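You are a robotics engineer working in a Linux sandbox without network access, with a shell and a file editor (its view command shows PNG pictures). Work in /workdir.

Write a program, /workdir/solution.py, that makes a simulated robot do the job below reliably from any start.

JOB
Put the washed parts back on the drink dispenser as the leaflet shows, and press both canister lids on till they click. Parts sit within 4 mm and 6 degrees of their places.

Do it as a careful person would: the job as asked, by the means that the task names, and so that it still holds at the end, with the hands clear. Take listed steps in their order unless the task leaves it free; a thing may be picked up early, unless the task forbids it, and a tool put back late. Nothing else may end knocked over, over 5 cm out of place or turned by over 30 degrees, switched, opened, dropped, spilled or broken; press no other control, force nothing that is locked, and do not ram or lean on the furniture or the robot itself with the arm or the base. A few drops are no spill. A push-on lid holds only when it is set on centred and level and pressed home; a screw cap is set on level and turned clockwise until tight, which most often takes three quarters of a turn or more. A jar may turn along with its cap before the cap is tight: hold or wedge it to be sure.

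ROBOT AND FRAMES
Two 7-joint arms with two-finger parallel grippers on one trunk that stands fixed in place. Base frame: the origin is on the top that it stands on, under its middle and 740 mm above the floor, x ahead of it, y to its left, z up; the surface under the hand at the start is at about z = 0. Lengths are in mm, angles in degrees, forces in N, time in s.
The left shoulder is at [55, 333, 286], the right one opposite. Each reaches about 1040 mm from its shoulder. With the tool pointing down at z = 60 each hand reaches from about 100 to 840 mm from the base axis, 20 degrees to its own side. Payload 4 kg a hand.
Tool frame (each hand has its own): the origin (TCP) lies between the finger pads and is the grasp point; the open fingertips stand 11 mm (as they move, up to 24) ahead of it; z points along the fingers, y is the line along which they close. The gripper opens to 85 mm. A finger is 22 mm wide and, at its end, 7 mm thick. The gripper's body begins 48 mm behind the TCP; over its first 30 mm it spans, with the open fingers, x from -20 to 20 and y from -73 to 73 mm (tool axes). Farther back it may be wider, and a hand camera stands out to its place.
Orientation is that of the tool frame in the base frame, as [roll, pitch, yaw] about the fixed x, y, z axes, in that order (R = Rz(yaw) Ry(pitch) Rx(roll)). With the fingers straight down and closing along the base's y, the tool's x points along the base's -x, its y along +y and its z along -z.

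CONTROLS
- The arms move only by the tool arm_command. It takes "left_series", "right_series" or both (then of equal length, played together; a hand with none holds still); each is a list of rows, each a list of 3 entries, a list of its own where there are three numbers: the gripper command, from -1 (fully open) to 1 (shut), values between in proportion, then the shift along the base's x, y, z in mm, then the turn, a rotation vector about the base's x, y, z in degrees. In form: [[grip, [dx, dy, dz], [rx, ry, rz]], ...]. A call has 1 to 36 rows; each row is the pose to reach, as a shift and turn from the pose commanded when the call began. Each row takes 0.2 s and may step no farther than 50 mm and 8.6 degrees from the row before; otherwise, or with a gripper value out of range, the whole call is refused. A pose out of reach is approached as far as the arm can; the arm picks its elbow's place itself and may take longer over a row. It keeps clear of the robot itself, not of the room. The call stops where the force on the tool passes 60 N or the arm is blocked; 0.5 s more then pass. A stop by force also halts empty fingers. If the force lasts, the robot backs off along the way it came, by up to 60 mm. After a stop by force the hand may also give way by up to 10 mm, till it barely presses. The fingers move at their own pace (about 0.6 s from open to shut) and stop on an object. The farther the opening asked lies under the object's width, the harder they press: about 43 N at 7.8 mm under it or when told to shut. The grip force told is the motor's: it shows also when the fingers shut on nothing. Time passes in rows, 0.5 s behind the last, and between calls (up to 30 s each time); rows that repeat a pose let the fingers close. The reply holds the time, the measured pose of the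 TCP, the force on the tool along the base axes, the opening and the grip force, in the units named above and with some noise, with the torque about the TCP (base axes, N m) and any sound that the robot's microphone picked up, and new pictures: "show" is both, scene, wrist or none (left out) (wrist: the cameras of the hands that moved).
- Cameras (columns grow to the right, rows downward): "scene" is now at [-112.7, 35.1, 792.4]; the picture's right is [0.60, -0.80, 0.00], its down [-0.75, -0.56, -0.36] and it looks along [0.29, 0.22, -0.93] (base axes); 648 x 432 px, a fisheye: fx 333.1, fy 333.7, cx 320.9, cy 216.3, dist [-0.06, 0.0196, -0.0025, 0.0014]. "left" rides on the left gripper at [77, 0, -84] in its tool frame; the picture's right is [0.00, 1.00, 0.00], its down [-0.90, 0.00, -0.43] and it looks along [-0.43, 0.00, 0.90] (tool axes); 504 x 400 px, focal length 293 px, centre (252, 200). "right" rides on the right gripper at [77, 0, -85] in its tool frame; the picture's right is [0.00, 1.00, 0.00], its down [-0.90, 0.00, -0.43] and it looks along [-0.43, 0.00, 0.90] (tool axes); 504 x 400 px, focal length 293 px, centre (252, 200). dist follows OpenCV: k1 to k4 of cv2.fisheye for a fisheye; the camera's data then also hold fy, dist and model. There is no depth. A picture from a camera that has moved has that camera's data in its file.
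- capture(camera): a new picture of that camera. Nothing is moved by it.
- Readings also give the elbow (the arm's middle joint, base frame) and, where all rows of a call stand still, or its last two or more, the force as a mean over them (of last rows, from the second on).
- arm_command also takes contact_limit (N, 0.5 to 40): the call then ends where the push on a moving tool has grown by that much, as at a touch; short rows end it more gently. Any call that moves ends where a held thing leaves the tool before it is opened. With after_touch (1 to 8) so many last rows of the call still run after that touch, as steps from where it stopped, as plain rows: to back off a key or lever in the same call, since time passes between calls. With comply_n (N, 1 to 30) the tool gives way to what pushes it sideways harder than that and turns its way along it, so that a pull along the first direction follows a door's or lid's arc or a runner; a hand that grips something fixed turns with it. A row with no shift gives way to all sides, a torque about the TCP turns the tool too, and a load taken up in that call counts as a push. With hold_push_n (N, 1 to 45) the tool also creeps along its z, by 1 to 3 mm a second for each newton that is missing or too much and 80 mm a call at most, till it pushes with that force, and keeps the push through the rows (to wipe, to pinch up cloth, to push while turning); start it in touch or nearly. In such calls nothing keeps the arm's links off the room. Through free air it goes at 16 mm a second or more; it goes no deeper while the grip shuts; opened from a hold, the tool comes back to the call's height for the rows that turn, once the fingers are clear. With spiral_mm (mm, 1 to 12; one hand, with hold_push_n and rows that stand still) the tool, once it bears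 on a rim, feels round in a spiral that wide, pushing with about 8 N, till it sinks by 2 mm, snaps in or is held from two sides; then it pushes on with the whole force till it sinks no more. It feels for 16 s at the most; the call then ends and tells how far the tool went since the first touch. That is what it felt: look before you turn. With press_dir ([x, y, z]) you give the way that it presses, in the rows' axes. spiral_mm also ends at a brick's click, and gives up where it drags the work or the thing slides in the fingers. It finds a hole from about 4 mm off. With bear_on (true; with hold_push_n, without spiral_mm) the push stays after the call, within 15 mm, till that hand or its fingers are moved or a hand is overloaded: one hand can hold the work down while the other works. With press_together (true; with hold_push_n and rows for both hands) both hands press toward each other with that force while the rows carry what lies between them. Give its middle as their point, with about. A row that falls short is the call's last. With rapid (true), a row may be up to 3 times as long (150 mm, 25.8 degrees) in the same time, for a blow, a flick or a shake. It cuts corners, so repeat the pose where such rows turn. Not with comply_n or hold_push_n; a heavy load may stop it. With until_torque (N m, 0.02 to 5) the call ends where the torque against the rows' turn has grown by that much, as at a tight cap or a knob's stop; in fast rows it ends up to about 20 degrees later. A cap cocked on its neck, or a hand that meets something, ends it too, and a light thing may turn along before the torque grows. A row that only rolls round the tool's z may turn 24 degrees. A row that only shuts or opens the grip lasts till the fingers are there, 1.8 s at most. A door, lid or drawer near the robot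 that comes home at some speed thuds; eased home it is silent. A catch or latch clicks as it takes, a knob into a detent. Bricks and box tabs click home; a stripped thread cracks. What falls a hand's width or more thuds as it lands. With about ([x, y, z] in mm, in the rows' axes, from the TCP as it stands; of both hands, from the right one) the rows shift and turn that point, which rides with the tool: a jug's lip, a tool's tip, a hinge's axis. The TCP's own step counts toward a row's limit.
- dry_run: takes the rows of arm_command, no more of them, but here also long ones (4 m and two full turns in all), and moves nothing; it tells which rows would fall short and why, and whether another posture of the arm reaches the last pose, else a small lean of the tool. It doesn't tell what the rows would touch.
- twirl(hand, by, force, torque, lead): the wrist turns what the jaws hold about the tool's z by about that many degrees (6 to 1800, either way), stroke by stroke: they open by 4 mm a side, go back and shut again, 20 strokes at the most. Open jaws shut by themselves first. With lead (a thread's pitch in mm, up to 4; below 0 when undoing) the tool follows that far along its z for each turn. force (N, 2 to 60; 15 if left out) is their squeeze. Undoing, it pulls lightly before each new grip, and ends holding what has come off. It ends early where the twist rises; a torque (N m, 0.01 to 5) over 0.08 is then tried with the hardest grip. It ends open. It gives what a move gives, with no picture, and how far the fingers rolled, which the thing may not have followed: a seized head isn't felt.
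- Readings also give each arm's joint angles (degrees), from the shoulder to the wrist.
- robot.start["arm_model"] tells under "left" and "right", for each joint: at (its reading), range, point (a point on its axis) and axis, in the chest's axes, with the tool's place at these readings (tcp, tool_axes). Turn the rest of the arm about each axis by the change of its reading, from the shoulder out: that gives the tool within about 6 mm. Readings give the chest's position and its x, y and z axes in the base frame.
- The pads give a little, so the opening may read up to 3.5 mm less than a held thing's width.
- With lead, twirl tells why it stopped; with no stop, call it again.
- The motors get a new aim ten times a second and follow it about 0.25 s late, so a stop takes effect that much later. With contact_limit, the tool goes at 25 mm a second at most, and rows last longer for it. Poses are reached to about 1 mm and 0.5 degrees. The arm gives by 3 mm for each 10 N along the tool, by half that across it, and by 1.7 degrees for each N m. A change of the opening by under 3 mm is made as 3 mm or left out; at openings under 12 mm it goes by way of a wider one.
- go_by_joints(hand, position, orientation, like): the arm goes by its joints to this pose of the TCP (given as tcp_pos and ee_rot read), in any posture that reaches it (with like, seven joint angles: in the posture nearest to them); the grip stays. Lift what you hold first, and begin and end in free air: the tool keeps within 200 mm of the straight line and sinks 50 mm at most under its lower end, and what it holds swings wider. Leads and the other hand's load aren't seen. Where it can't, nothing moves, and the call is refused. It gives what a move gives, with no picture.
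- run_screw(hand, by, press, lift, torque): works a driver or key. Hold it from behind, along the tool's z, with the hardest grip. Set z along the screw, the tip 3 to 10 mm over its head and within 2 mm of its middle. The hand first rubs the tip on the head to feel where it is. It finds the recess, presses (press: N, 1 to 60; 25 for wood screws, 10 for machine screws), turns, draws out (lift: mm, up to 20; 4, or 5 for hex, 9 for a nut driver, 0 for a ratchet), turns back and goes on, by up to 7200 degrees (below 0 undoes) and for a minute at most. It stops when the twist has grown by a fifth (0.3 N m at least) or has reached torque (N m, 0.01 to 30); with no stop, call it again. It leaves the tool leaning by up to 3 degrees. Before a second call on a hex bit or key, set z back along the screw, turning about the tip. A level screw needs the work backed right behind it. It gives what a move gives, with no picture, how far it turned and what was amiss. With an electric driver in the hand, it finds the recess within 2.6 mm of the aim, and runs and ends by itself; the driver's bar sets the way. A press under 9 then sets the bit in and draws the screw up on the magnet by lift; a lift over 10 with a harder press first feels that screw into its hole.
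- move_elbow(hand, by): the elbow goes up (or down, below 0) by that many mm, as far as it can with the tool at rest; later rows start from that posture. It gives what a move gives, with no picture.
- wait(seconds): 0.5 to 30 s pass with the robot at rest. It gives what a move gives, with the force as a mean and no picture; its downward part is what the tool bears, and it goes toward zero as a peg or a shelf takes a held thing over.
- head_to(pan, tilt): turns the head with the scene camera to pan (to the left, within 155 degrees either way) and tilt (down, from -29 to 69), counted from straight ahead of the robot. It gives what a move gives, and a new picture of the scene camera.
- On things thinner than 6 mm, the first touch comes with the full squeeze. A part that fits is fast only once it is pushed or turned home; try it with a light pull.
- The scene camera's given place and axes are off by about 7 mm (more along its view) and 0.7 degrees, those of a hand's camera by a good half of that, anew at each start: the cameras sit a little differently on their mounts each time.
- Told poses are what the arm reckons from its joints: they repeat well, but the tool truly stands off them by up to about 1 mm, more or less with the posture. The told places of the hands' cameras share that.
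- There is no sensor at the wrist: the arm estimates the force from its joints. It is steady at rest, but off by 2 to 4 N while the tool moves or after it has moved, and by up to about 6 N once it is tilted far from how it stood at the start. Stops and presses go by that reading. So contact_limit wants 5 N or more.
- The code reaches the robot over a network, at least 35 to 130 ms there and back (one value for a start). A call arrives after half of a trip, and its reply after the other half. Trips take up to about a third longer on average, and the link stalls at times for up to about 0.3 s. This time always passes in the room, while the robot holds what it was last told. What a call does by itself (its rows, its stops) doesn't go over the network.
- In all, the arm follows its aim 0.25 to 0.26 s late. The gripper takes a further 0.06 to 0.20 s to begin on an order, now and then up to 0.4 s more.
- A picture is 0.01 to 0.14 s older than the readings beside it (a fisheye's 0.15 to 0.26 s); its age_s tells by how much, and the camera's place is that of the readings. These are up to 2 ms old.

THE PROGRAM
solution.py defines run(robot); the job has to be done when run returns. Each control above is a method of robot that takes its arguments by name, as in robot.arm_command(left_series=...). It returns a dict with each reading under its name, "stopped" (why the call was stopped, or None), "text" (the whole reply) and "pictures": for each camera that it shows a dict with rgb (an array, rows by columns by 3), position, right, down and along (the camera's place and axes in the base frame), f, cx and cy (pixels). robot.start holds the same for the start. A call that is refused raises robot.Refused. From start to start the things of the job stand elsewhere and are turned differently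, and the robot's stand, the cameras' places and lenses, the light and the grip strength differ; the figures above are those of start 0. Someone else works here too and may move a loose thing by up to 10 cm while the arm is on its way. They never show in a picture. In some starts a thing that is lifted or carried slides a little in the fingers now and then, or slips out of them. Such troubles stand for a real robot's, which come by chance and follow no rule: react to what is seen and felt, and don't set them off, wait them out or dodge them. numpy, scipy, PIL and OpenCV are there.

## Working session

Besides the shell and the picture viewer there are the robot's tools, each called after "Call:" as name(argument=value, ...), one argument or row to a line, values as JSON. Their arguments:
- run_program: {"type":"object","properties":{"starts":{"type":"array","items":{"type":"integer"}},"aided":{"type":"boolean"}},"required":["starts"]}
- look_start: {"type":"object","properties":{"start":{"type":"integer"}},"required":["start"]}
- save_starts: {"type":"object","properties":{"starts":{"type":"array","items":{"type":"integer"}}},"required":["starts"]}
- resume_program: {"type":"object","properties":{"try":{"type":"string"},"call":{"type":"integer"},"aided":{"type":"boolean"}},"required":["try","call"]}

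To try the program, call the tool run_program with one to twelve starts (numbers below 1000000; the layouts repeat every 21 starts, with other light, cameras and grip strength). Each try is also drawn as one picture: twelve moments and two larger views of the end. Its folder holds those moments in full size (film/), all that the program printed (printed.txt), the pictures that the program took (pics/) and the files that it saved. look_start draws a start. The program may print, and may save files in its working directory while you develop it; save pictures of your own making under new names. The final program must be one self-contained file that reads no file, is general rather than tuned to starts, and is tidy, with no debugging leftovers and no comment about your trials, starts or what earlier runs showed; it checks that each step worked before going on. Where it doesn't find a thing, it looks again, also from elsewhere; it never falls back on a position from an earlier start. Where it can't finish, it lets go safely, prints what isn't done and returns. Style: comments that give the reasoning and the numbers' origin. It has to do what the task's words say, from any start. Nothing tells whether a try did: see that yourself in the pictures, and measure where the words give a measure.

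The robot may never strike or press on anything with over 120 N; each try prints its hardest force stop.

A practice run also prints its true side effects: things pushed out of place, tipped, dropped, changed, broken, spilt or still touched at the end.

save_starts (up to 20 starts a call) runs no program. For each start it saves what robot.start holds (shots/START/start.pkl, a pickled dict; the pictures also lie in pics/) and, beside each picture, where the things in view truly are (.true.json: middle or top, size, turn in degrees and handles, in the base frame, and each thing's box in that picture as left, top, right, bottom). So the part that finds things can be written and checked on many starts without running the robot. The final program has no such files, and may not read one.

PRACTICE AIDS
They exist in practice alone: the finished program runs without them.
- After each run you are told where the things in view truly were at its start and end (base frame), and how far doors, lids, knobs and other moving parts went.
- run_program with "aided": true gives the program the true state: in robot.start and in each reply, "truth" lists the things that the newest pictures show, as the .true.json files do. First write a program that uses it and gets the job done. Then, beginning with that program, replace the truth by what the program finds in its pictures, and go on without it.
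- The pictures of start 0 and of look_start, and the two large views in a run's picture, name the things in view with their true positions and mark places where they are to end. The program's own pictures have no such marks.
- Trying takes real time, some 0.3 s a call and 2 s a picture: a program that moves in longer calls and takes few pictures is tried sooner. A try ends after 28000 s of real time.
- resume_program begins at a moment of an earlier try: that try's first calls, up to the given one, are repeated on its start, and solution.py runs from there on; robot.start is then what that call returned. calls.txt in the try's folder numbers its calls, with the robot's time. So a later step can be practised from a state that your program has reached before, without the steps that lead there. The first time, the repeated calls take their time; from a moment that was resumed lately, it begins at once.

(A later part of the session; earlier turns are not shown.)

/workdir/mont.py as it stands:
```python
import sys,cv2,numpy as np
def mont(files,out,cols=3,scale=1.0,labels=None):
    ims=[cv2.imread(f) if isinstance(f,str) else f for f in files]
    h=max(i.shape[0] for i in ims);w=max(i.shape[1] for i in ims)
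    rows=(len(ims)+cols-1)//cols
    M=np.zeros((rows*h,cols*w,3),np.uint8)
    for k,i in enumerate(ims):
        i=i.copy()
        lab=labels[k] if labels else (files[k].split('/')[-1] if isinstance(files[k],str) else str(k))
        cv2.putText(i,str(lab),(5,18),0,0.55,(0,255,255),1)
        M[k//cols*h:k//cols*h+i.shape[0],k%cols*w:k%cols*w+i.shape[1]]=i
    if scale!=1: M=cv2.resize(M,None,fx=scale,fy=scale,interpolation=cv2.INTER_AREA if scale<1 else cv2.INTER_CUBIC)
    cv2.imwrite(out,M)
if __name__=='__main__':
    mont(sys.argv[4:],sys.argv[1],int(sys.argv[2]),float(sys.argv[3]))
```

View /workdir/v/b.png

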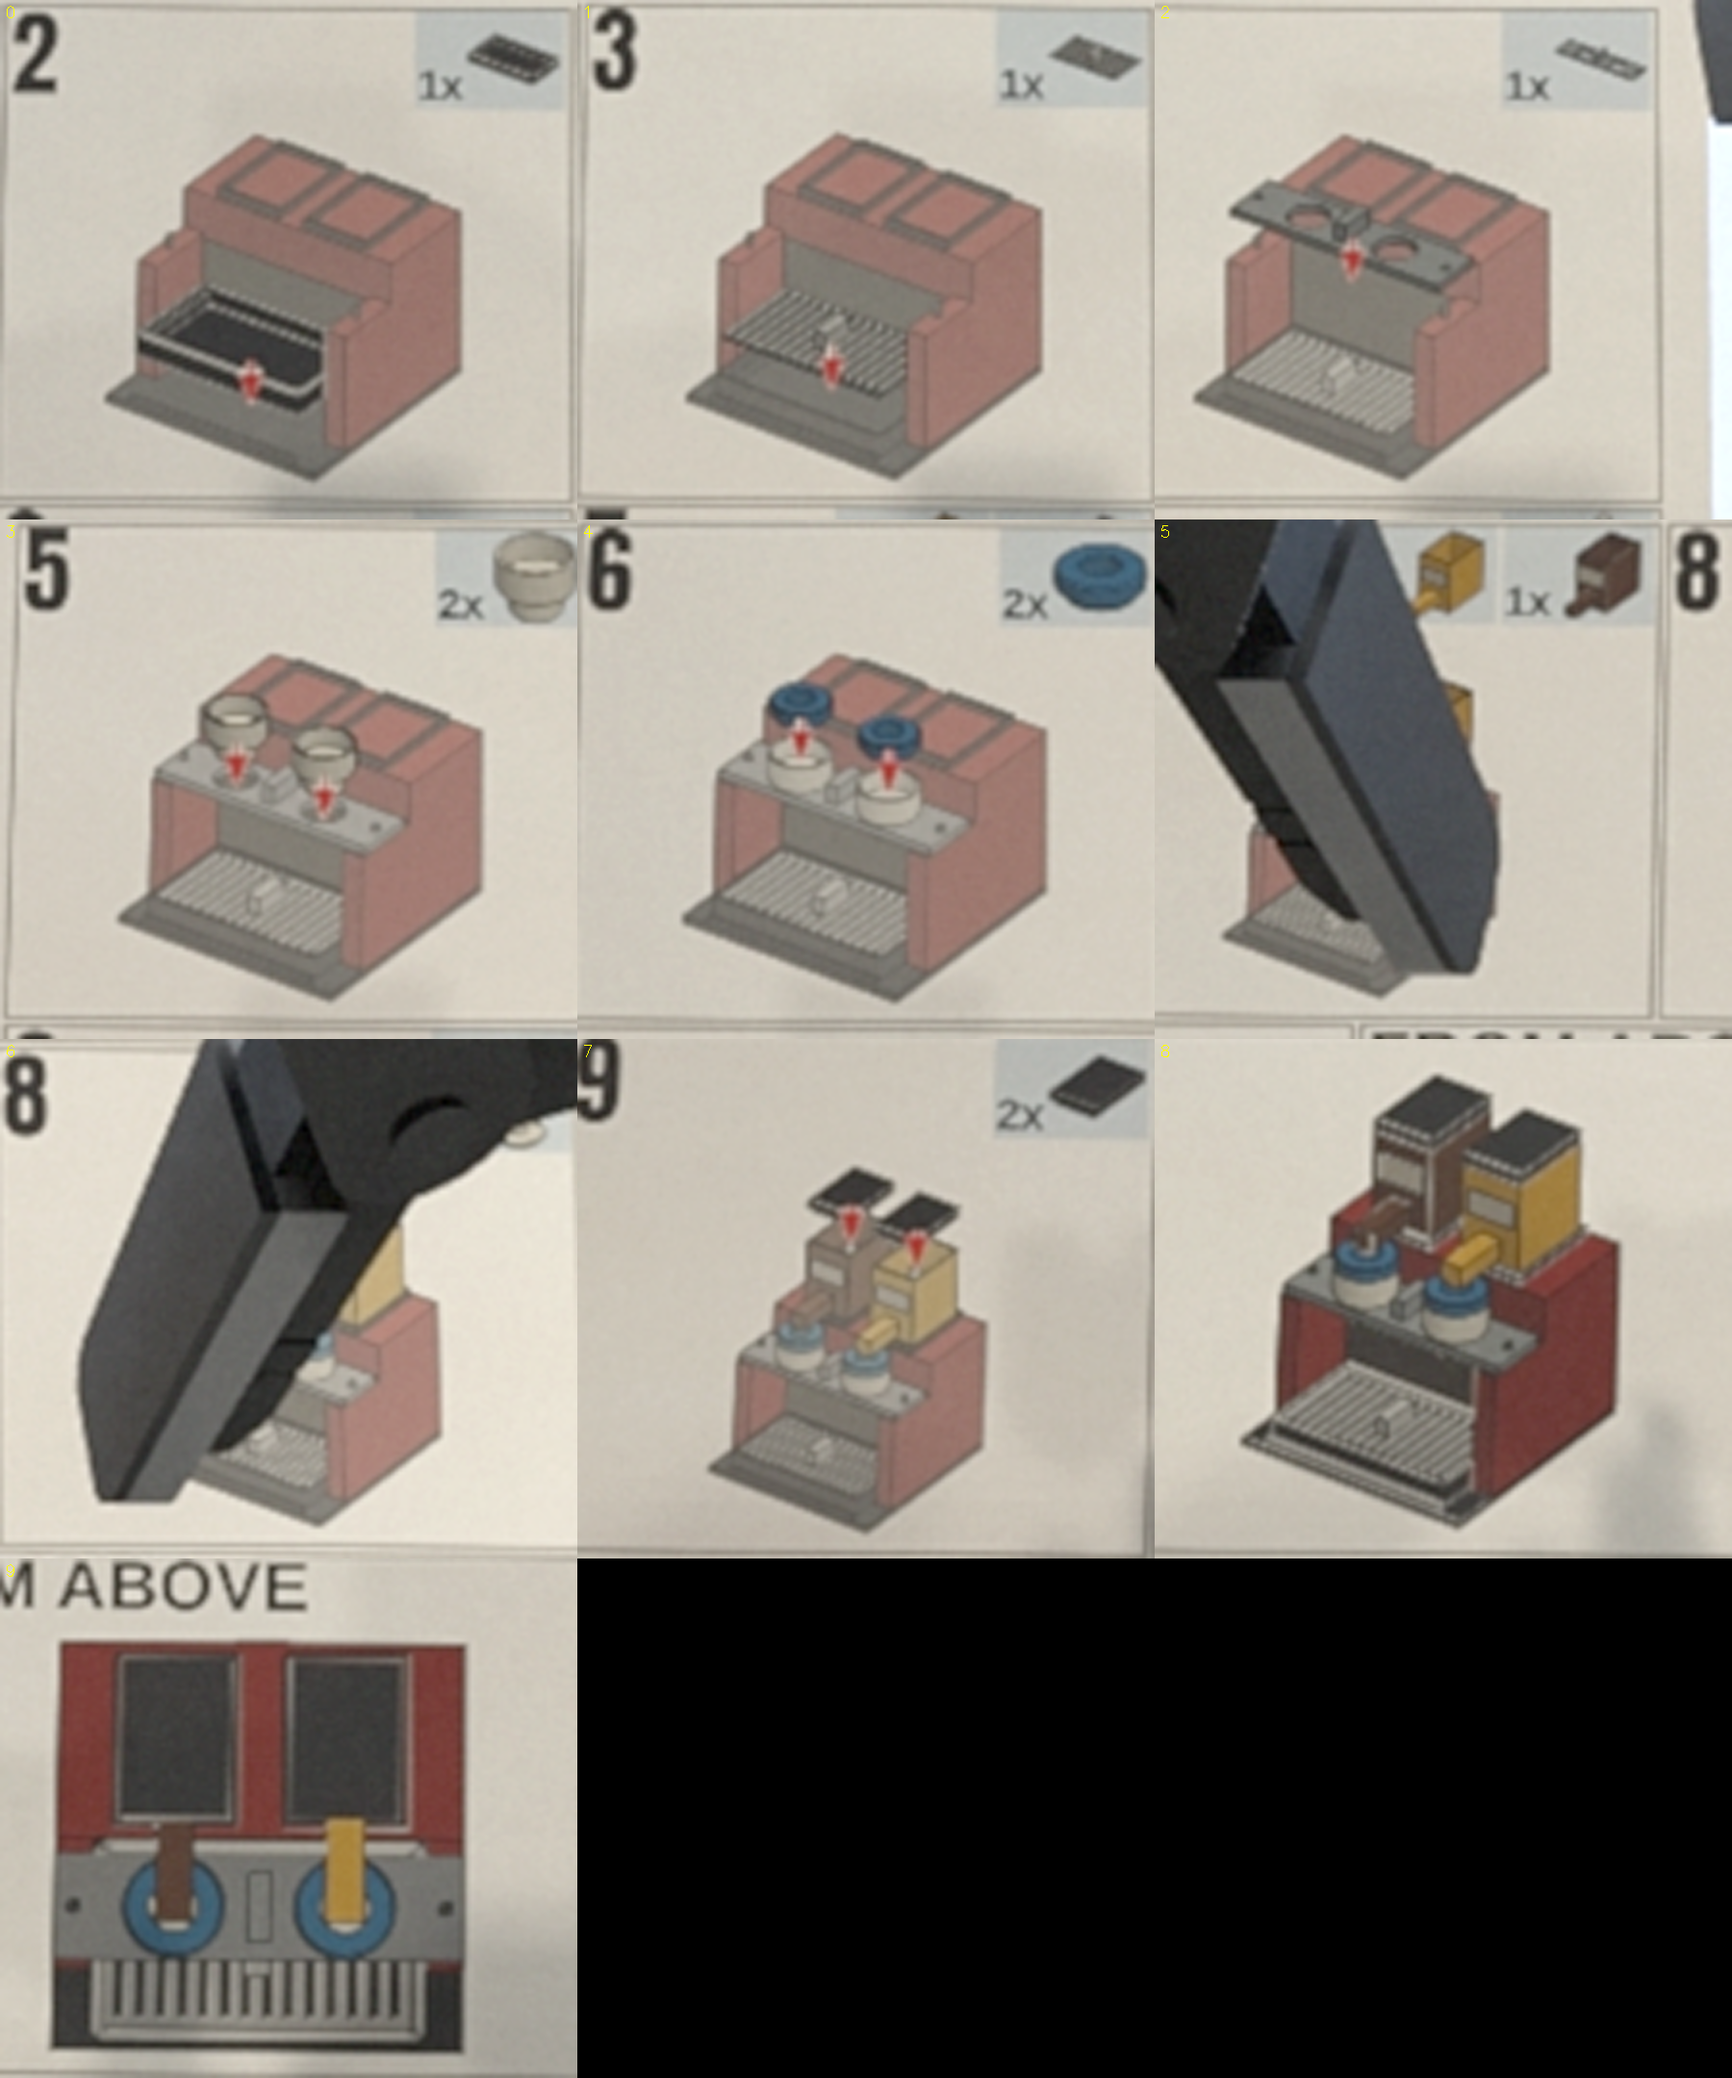

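Call:
run_program(
  starts=[0],
  aided=true,
)

```text
start 0: the program ran to its end; ended at 159 s after 125 calls; force stops 2, the hardest at 66 N; side effects: none; picture: runs/005_start0/film.png
truly, at the start (base frame, mm): drip pan middle [199.0, -92.0, 12.0], turned 12.0 degrees; cup grid middle [376.0, -175.0, 11.0], turned -105.0 degrees; bowl bridge middle [435.0, 66.0, 13.0], turned 101.0 degrees; mixing funnel middle [475.0, 389.0, 23.0], turned -139.0 degrees; steam hood middle [229.0, 833.0, 10.0], turned -103.0 degrees; cocoa canister middle [366.0, 490.0, 45.0], turned 93.0 degrees; powder rotor middle [349.0, 664.0, 37.0], turned 2.0 degrees; mixing funnel middle [121.0, 616.0, 23.0], turned -30.0 degrees; steam hood middle [258.0, 656.0, 10.0], turned -124.0 degrees; malt canister middle [185.0, 498.0, 45.0], turned -52.0 degrees; powder rotor middle [407.0, 593.0, 37.0], turned 117.0 degrees; canister lid middle [165.0, 101.0, 10.0], turned -37.0 degrees; canister lid middle [189.0, -250.0, 10.0], turned 43.0 degrees; leaflet middle [625.0, 37.0, 133.0], turned -96.0 degrees; drink dispenser middle [270.0, 300.0, 87.0], turned -90.0 degrees
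truly, at the end (base frame, mm): drip pan middle [198.0, -82.0, 12.0], turned 18.0 degrees; bowl bridge middle [435.0, 66.0, 13.0], turned 101.0 degrees; mixing funnel middle [475.0, 389.0, 23.0], turned -139.0 degrees; steam hood middle [229.0, 833.0, 10.0], turned -103.0 degrees; cocoa canister middle [366.0, 490.0, 45.0], turned 93.0 degrees; powder rotor middle [349.0, 664.0, 37.0], turned 2.0 degrees; mixing funnel middle [121.0, 616.0, 23.0], turned -30.0 degrees; steam hood middle [258.0, 656.0, 10.0], turned -124.0 degrees; malt canister middle [185.0, 498.0, 45.0], turned -52.0 degrees; powder rotor middle [407.0, 593.0, 37.0], turned 117.0 degrees; canister lid middle [165.0, 101.0, 10.0], turned -37.0 degrees; canister lid middle [189.0, -250.0, 10.0], turned 43.0 degrees; drink dispenser middle [270.0, 300.0, 87.0], turned -90.0 degrees
, 0.4, 0.4]
right_torque: [-0.12, 0.05, 0.06]
right_gripper_width: 85.2
right_grasp_force: 0.1
right_joint angles: [40.4, 41.0, -44.4, 54.6, 24.3, 91.7, 106.2]
right_elbow: [272.1, -158.9, 605.8]
right joints allow a turn about the tool's z of: [310.0, -80.0]
chest position: [-0.1, 0.1, 285.9]
chest axes: [[1.0, 0.0, 0.0], [0.0, 1.0, 0.0], [0.0, 0.0, 1.0]]
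head pan, tilt: [36.7, 68.8]
hardest press of base, trunk or arm so far: 67 N
stops so far: 4, the hardest at 66 N
move right [135.83713574 173.16689652 285.67637091] err 221.4790760374093 time: 156.2
left_tcp_pos: [295.0, 690.8, 413.8]
left_ee_rot: [167.5, 5.4, 179.9]
left_wrist_force: [1.3, -2.1, -2.0]
left_torque: [0.41, 0.18, 0.07]
left_gripper_width: 85.2
left_grasp_force: 0.0
left_joint angles: [98.0, -6.0, 153.3, 82.8, 5.4, 78.4, -125.2]
left_elbow: [83.0, 368.0, 705.3]
right_tcp_pos: [267.8, 330.5, 202.7]
right_ee_rot: [179.6, 22.3, -133.3]
right_wrist_force: [-1.5, -0.6, -0.1]
right_torque: [0.03, -0.23, 0.09]
right_gripper_width: 85.2
right_grasp_force: 0.0
right_joint angles: [58.8, 50.0, -41.7, 64.2, 50.5, 62.7, 123.2]
right_elbow: [231.1, -60.2, 560.0]
right joints allow a turn about the tool's z of: [350.0, -60.0]
chest position: [-0.1, 0.1, 285.9]
chest axes: [[1.0, 0.0, 0.0], [0.0, 1.0, 0.0], [0.0, 0.0, 1.0]]
head pan, tilt: [36.7, 68.8]
hardest press of base, trunk or arm so far: 67 N
stops so far: 4, the hardest at 66 N
move right [188.18151017 251.82844649 304.27454981] err 190.17445510013638 time: 158.4
left_tcp_pos: [295.1, 690.8, 413.8]
left_ee_rot: [167.5, 5.4, 179.9]
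left_wrist_force: [1.3, -2.2, -2.0]
left_torque: [0.42, 0.19, 0.08]
left_gripper_width: 85.2
left_grasp_force: 0.0
left_joint angles: [98.0, -6.0, 153.3, 82.8, 5.4, 78.4, -125.2]
left_elbow: [83.0, 368.0, 705.3]
right_tcp_pos: [299.0, 377.2, 213.9]
right_ee_rot: [-178.6, 11.3, -135.0]
right_wrist_force: [-1.1, -1.9, 0.8]
right_torque: [0.21, -0.16, 0.12]
right_gripper_width: 85.2
right_grasp_force: 0.0
right_joint angles: [72.4, 70.3, -40.5, 6.0, 46.3, 96.1, 149.7]
right_elbow: [186.0, 44.0, 431.9]
right hand out of reach, approached as far as the arm can: row 2 (row 2: joint 4 at its end (1 is at the shoulder); short by 7.0 mm and 1.0 degrees)
right joints allow a turn about the tool's z of: [320.0, -20.0]
chest position: [-0.1, 0.1, 285.9]
chest axes: [[1.0, 0.0, 0.0], [0.0, 1.0, 0.0], [0.0, 0.0, 1.0]]
head pan, tilt: [36.7, 68.8]
hardest press of base, trunk or arm so far: 67 N
stops so far: 4, the hardest at 66 N
```

```bash
cd /workdir; grep -n -E "^move|stopped|short|reach|block" runs/005_start0/printed.txt | cut -c1-260; ls runs/005_start0/*.pkl | xargs -n1 basename | tr '\n' ' '
cat > pk.py <<'E'
import pickle,glob,cv2,numpy as np
from mont import mont
def load(run,pat='*'):
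    out=[]
    for f in sorted(glob.glob(f'runs/{run}*/p{pat}.pkl')):
        d=pickle.load(open(f,'rb')); d['name']=f.split('/')[-1][:-4]; out.append(d)
    return out
def bright(rgb,g=0.7):
    a=rgb[...,::-1].astype(float); return np.clip((a/np.percentile(a,99.5))**g*255,0,255).astype(np.uint8)
E
python3 -c "
from pk import *
L=load('005')
for i in range(0,len(L),16):
    mont([bright(d['pic']['rgb']) for d in L[i:i+16]],f'v/e{i//16}.png',4,1,[d['name'] for d in L[i:i+16]])
"
```

```text
1:move right [ 199.51020161 -142.62094188  110.34625649] err 14.629951501162791 time: 13.0
18:right hand out of reach, approached as far as the arm can: row 8 (row 8: joint 4 at its end (1 is at the shoulder); short by 15.0 mm and 9.0 degrees)
23:move right [266.1555253  -92.          99.89119211] err 14.003891636338667 time: 15.4
44:move right [np.float64(266.155525303319), np.float64(-92.0), 300] err 15.208907683919353 time: 17.3
65:move right [ 408.86070757 -175.          116.61676063] err 13.912219458086263 time: 19.3
86:move right [ 333.46175752 -175.          113.10398697] err 14.704204380981034 time: 21.4
107:move right [ 376.51020161 -124.37905812  109.34625649] err 14.679544659434695 time: 23.4
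128:move right [ 376.51020161 -225.62094188  109.34625649] err 14.548251917636266 time: 26.0
149:move right [ 443.1555253  -175.           98.89119211] err 15.105634940440623 time: 28.5
170:move right [np.float64(443.155525303319), np.float64(-175.0), 300] err 76.52554977180704 time: 30.8
187:right hand out of reach, approached as far as the arm can: row 4 (row 4: joint 6 at its end (1 is at the shoulder); short by 35.0 mm and 0.0 degrees)
192:move right [467.86070757  66.         118.61676063] err 76.48293597270127 time: 33.2
213:move right [392.46175752  66.         115.10398697] err 75.86467216296089 time: 35.3
234:move right [435.51020161  15.37905812 111.34625649] err 76.37855402880808 time: 37.2
255:move right [502.1555253   66.         100.89119211] err 74.25461536101558 time: 39.8
272:right hand out of reach, approached as far as the arm can: row 6 (row 6: the arm is stretched; short by 9.0 mm and 5.0 degrees)
277:move right [np.float64(502.155525303319), np.float64(66.0), 300] err 202.96188427553452 time: 41.1
294:right hand out of reach, approached as far as the arm can: row 2 (row 2: joint 6 at its end (1 is at the shoulder); short by 11.0 mm and 0.0 degrees)
299:move right [197.8868875  101.         100.61678348] err 165.8583598492221 time: 43.5
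321:stopped in row 7 (right hand): the force on the tool passed its limit at 60 N (the readings are from after the stop); the commanded pose is now the measured one
322:move right [132.10357166 101.         100.61332032] err 166.16184666861267 time: 45.5
344:move right [169.81202488  57.8300346   96.05897583] err 157.99555423922948 time: 47.6
366:move right [227.02522315 101.          83.79580279] err 146.55257786525596 time: 50.2
388:move right [np.float64(227.0252231534339), np.float64(101.0), 300] err 250.91179321571 time: 51.5
410:stopped in row 3 (right hand): the held thing left the tool; the commanded pose is now the measured one
411:move right [ 221.86070757 -250.          115.61676063] err 236.4944008978985 time: 53.7
433:stopped in row 7 (right hand): the force on the tool passed its limit at 66 N (the readings are from after the stop); the commanded pose is now the measured one
434:move right [ 146.46175752 -250.          112.10398697] err 235.49855276355555 time: 56.1
456:move right [ 189.51020161 -199.37905812  108.34625649] err 232.8460114218762 time: 58.2
478:move right [ 189.51020161 -300.62094188  108.34625649] err 234.83238183991094 time: 60.8
500:move right [ 256.1555253  -250.           97.89119211] err 221.23234990511352 time: 63.1
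523:stopped in row 8 (right hand): the arm was blocked (hand on something outside); the commanded pose is now the measured one
524:move right [np.float64(256.155525303319), np.float64(-250.0), 300] err 221.31535307800894 time: 65.2
546:move right [350, -300, 400] err 221.17997196853065 time: 67.2
568:move left [260.76452593 877.48042754  99.4068969 ] err 40.08828208570322 time: 92.2
592:stopped in row 4 (left hand): the arm was blocked (forearm on something outside); the commanded pose is now the measured one
593:move left [297.22092646 833.          88.10913309] err 39.89643742231082 time: 94.6
616:move left [np.float64(297.2209264575595), np.float64(833.0), 300] err 39.6852092641206 time: 96.5
639:move left [398.83452765 490.         175.61673779] err 39.80787336729893 time: 99.3
662:move left [344.99839547 490.         178.22920209] err 40.01830908671895 time: 101.4
685:move left [397.76452593 551.68772063 158.98145823] err 39.278346636321054 time: 104.3
708:move left [446.89947431 490.         150.2983667 ] err 39.65826794891563 time: 106.6
731:move left [np.float64(446.89947430978054), np.float64(490.0), 300] err 39.72913063362223 time: 108.4
754:move left [381.8868875  664.         137.61678348] err 39.942662106348784 time: 110.4
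777:move left [340.67694332 664.         143.03996847] err 40.068269067261305 time: 112.2
800:move left [380.76452593 708.48042754 126.4068969 ] err 39.63544382537026 time: 114.4
823:move left [417.22092646 664.         115.10913309] err 39.5436178986597 time: 116.9
846:move left [np.float64(417.2209264575595), np.float64(664.0), 300] err 39.361508993070586 time: 118.9
869:move left [290.8868875  656.         110.61678348] err 39.32746417874155 time: 120.9
892:move left [249.67694332 656.         116.03996847] err 39.385570864069166 time: 122.9
915:move left [289.76452593 700.48042754  99.4068969 ] err 39.69844260386833 time: 125.1
938:move left [326.22092646 656.          88.10913309] err 39.28204396192125 time: 127.4
961:move left [np.float64(326.2209264575595), np.float64(656.0), 300] err 39.8854524440821 time: 129.4
984:move left [217.83452765 498.         175.61673779] err 39.28599621159914 time: 132.1
1007:move left [163.99839547 498.         178.22920209] err 31.85945154444976 time: 134.3
1016:left hand out of reach, approached as far as the arm can: row 2 (row 2: joint 4, 7 at its end (1 is at the shoulder); short by 6.0 mm and 3.0 degrees)
1031:move left [216.76452593 559.68772063 158.98145823] err 30.696322939970827 time: 136.5
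1054:move left [265.89947431 498.         150.2983667 ] err 17.70200331629914 time: 138.6
1063:left hand out of reach, approached as far as the arm can: row 6 (row 6: joint 3, 7 at its end (1 is at the shoulder); short by 13.0 mm and 8.0 degrees)
1078:move left [np.float64(265.89947430978054), np.float64(498.0), 300] err 17.774532551036298 time: 140.3
1101:move left [439.8868875  593.         137.61678348] err 17.347356845674316 time: 142.4
1124:move left [398.67694332 593.         143.03996847] err 18.01334640728483 time: 144.2
1147:move left [438.76452593 637.48042754 126.4068969 ] err 17.601349032087978 time: 146.3
1170:move left [475.22092646 593.         115.10913309] err 17.637847514345374 time: 148.7
1193:move left [300, 700, 400] err 17.497428382479516 time: 151.4
1216:move right [200, 0, 400] err 221.75008455466258 time: 154.0
1239:move right [135.83713574 173.16689652 285.67637091] err 221.4790760374093 time: 156.2
1262:move right [188.18151017 251.82844649 304.27454981] err 190.17445510013638 time: 158.4
1279:right hand out of reach, approached as far as the arm can: row 2 (row 2: joint 4 at its end (1 is at the shoulder); short by 7.0 mm and 1.0 degrees)
p001_drip_pan.pkl p002_drip_pan.pkl p003_drip_pan.pkl p004_drip_pan.pkl p005_drip_pan.pkl p006_cup_grid.pkl p007_cup_grid.pkl p008_cup_grid.pkl p009_cup_grid.pkl p010_cup_grid.pkl p011_bowl_bridge.pkl p012_bowl_bridge.pkl p013_bowl_bridge.pkl p014_bowl_bridge.pkl p015_canister_lid.pkl p016_canister_lid.pkl p017_canister_lid.pkl p018_canister_lid.pkl p019_canister_lid.pkl p020_canister_lid.pkl p021_canister_lid.pkl p022_canister_lid.pkl p023_canister_lid.pkl p024_disp.pkl p025_disp.pkl p026_disp.pkl p027_disp.pkl p028_steam_hood.pkl p029_steam_hood.pkl p030_steam_hood.pkl p031_steam_hood.pkl p032_cocoa_canister.pkl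 p033_cocoa_canister.pkl p034_cocoa_canister.pkl p035_cocoa_canister.pkl p036_powder_rotor.pkl p037_powder_rotor.pkl p038_powder_rotor.pkl p039_powder_rotor.pkl p040_steam_hood.pkl p041_steam_hood.pkl p042_steam_hood.pkl p043_steam_hood.pkl p044_malt_canister.pkl p045_malt_canister.pkl p046_malt_canister.pkl p047_malt_canister.pkl p048_powder_rotor.pkl p049_powder_rotor.pkl p050_powder_rotor.pkl p051_powder_rotor.pkl p052_disp.pkl p053_disp.pkl 
```

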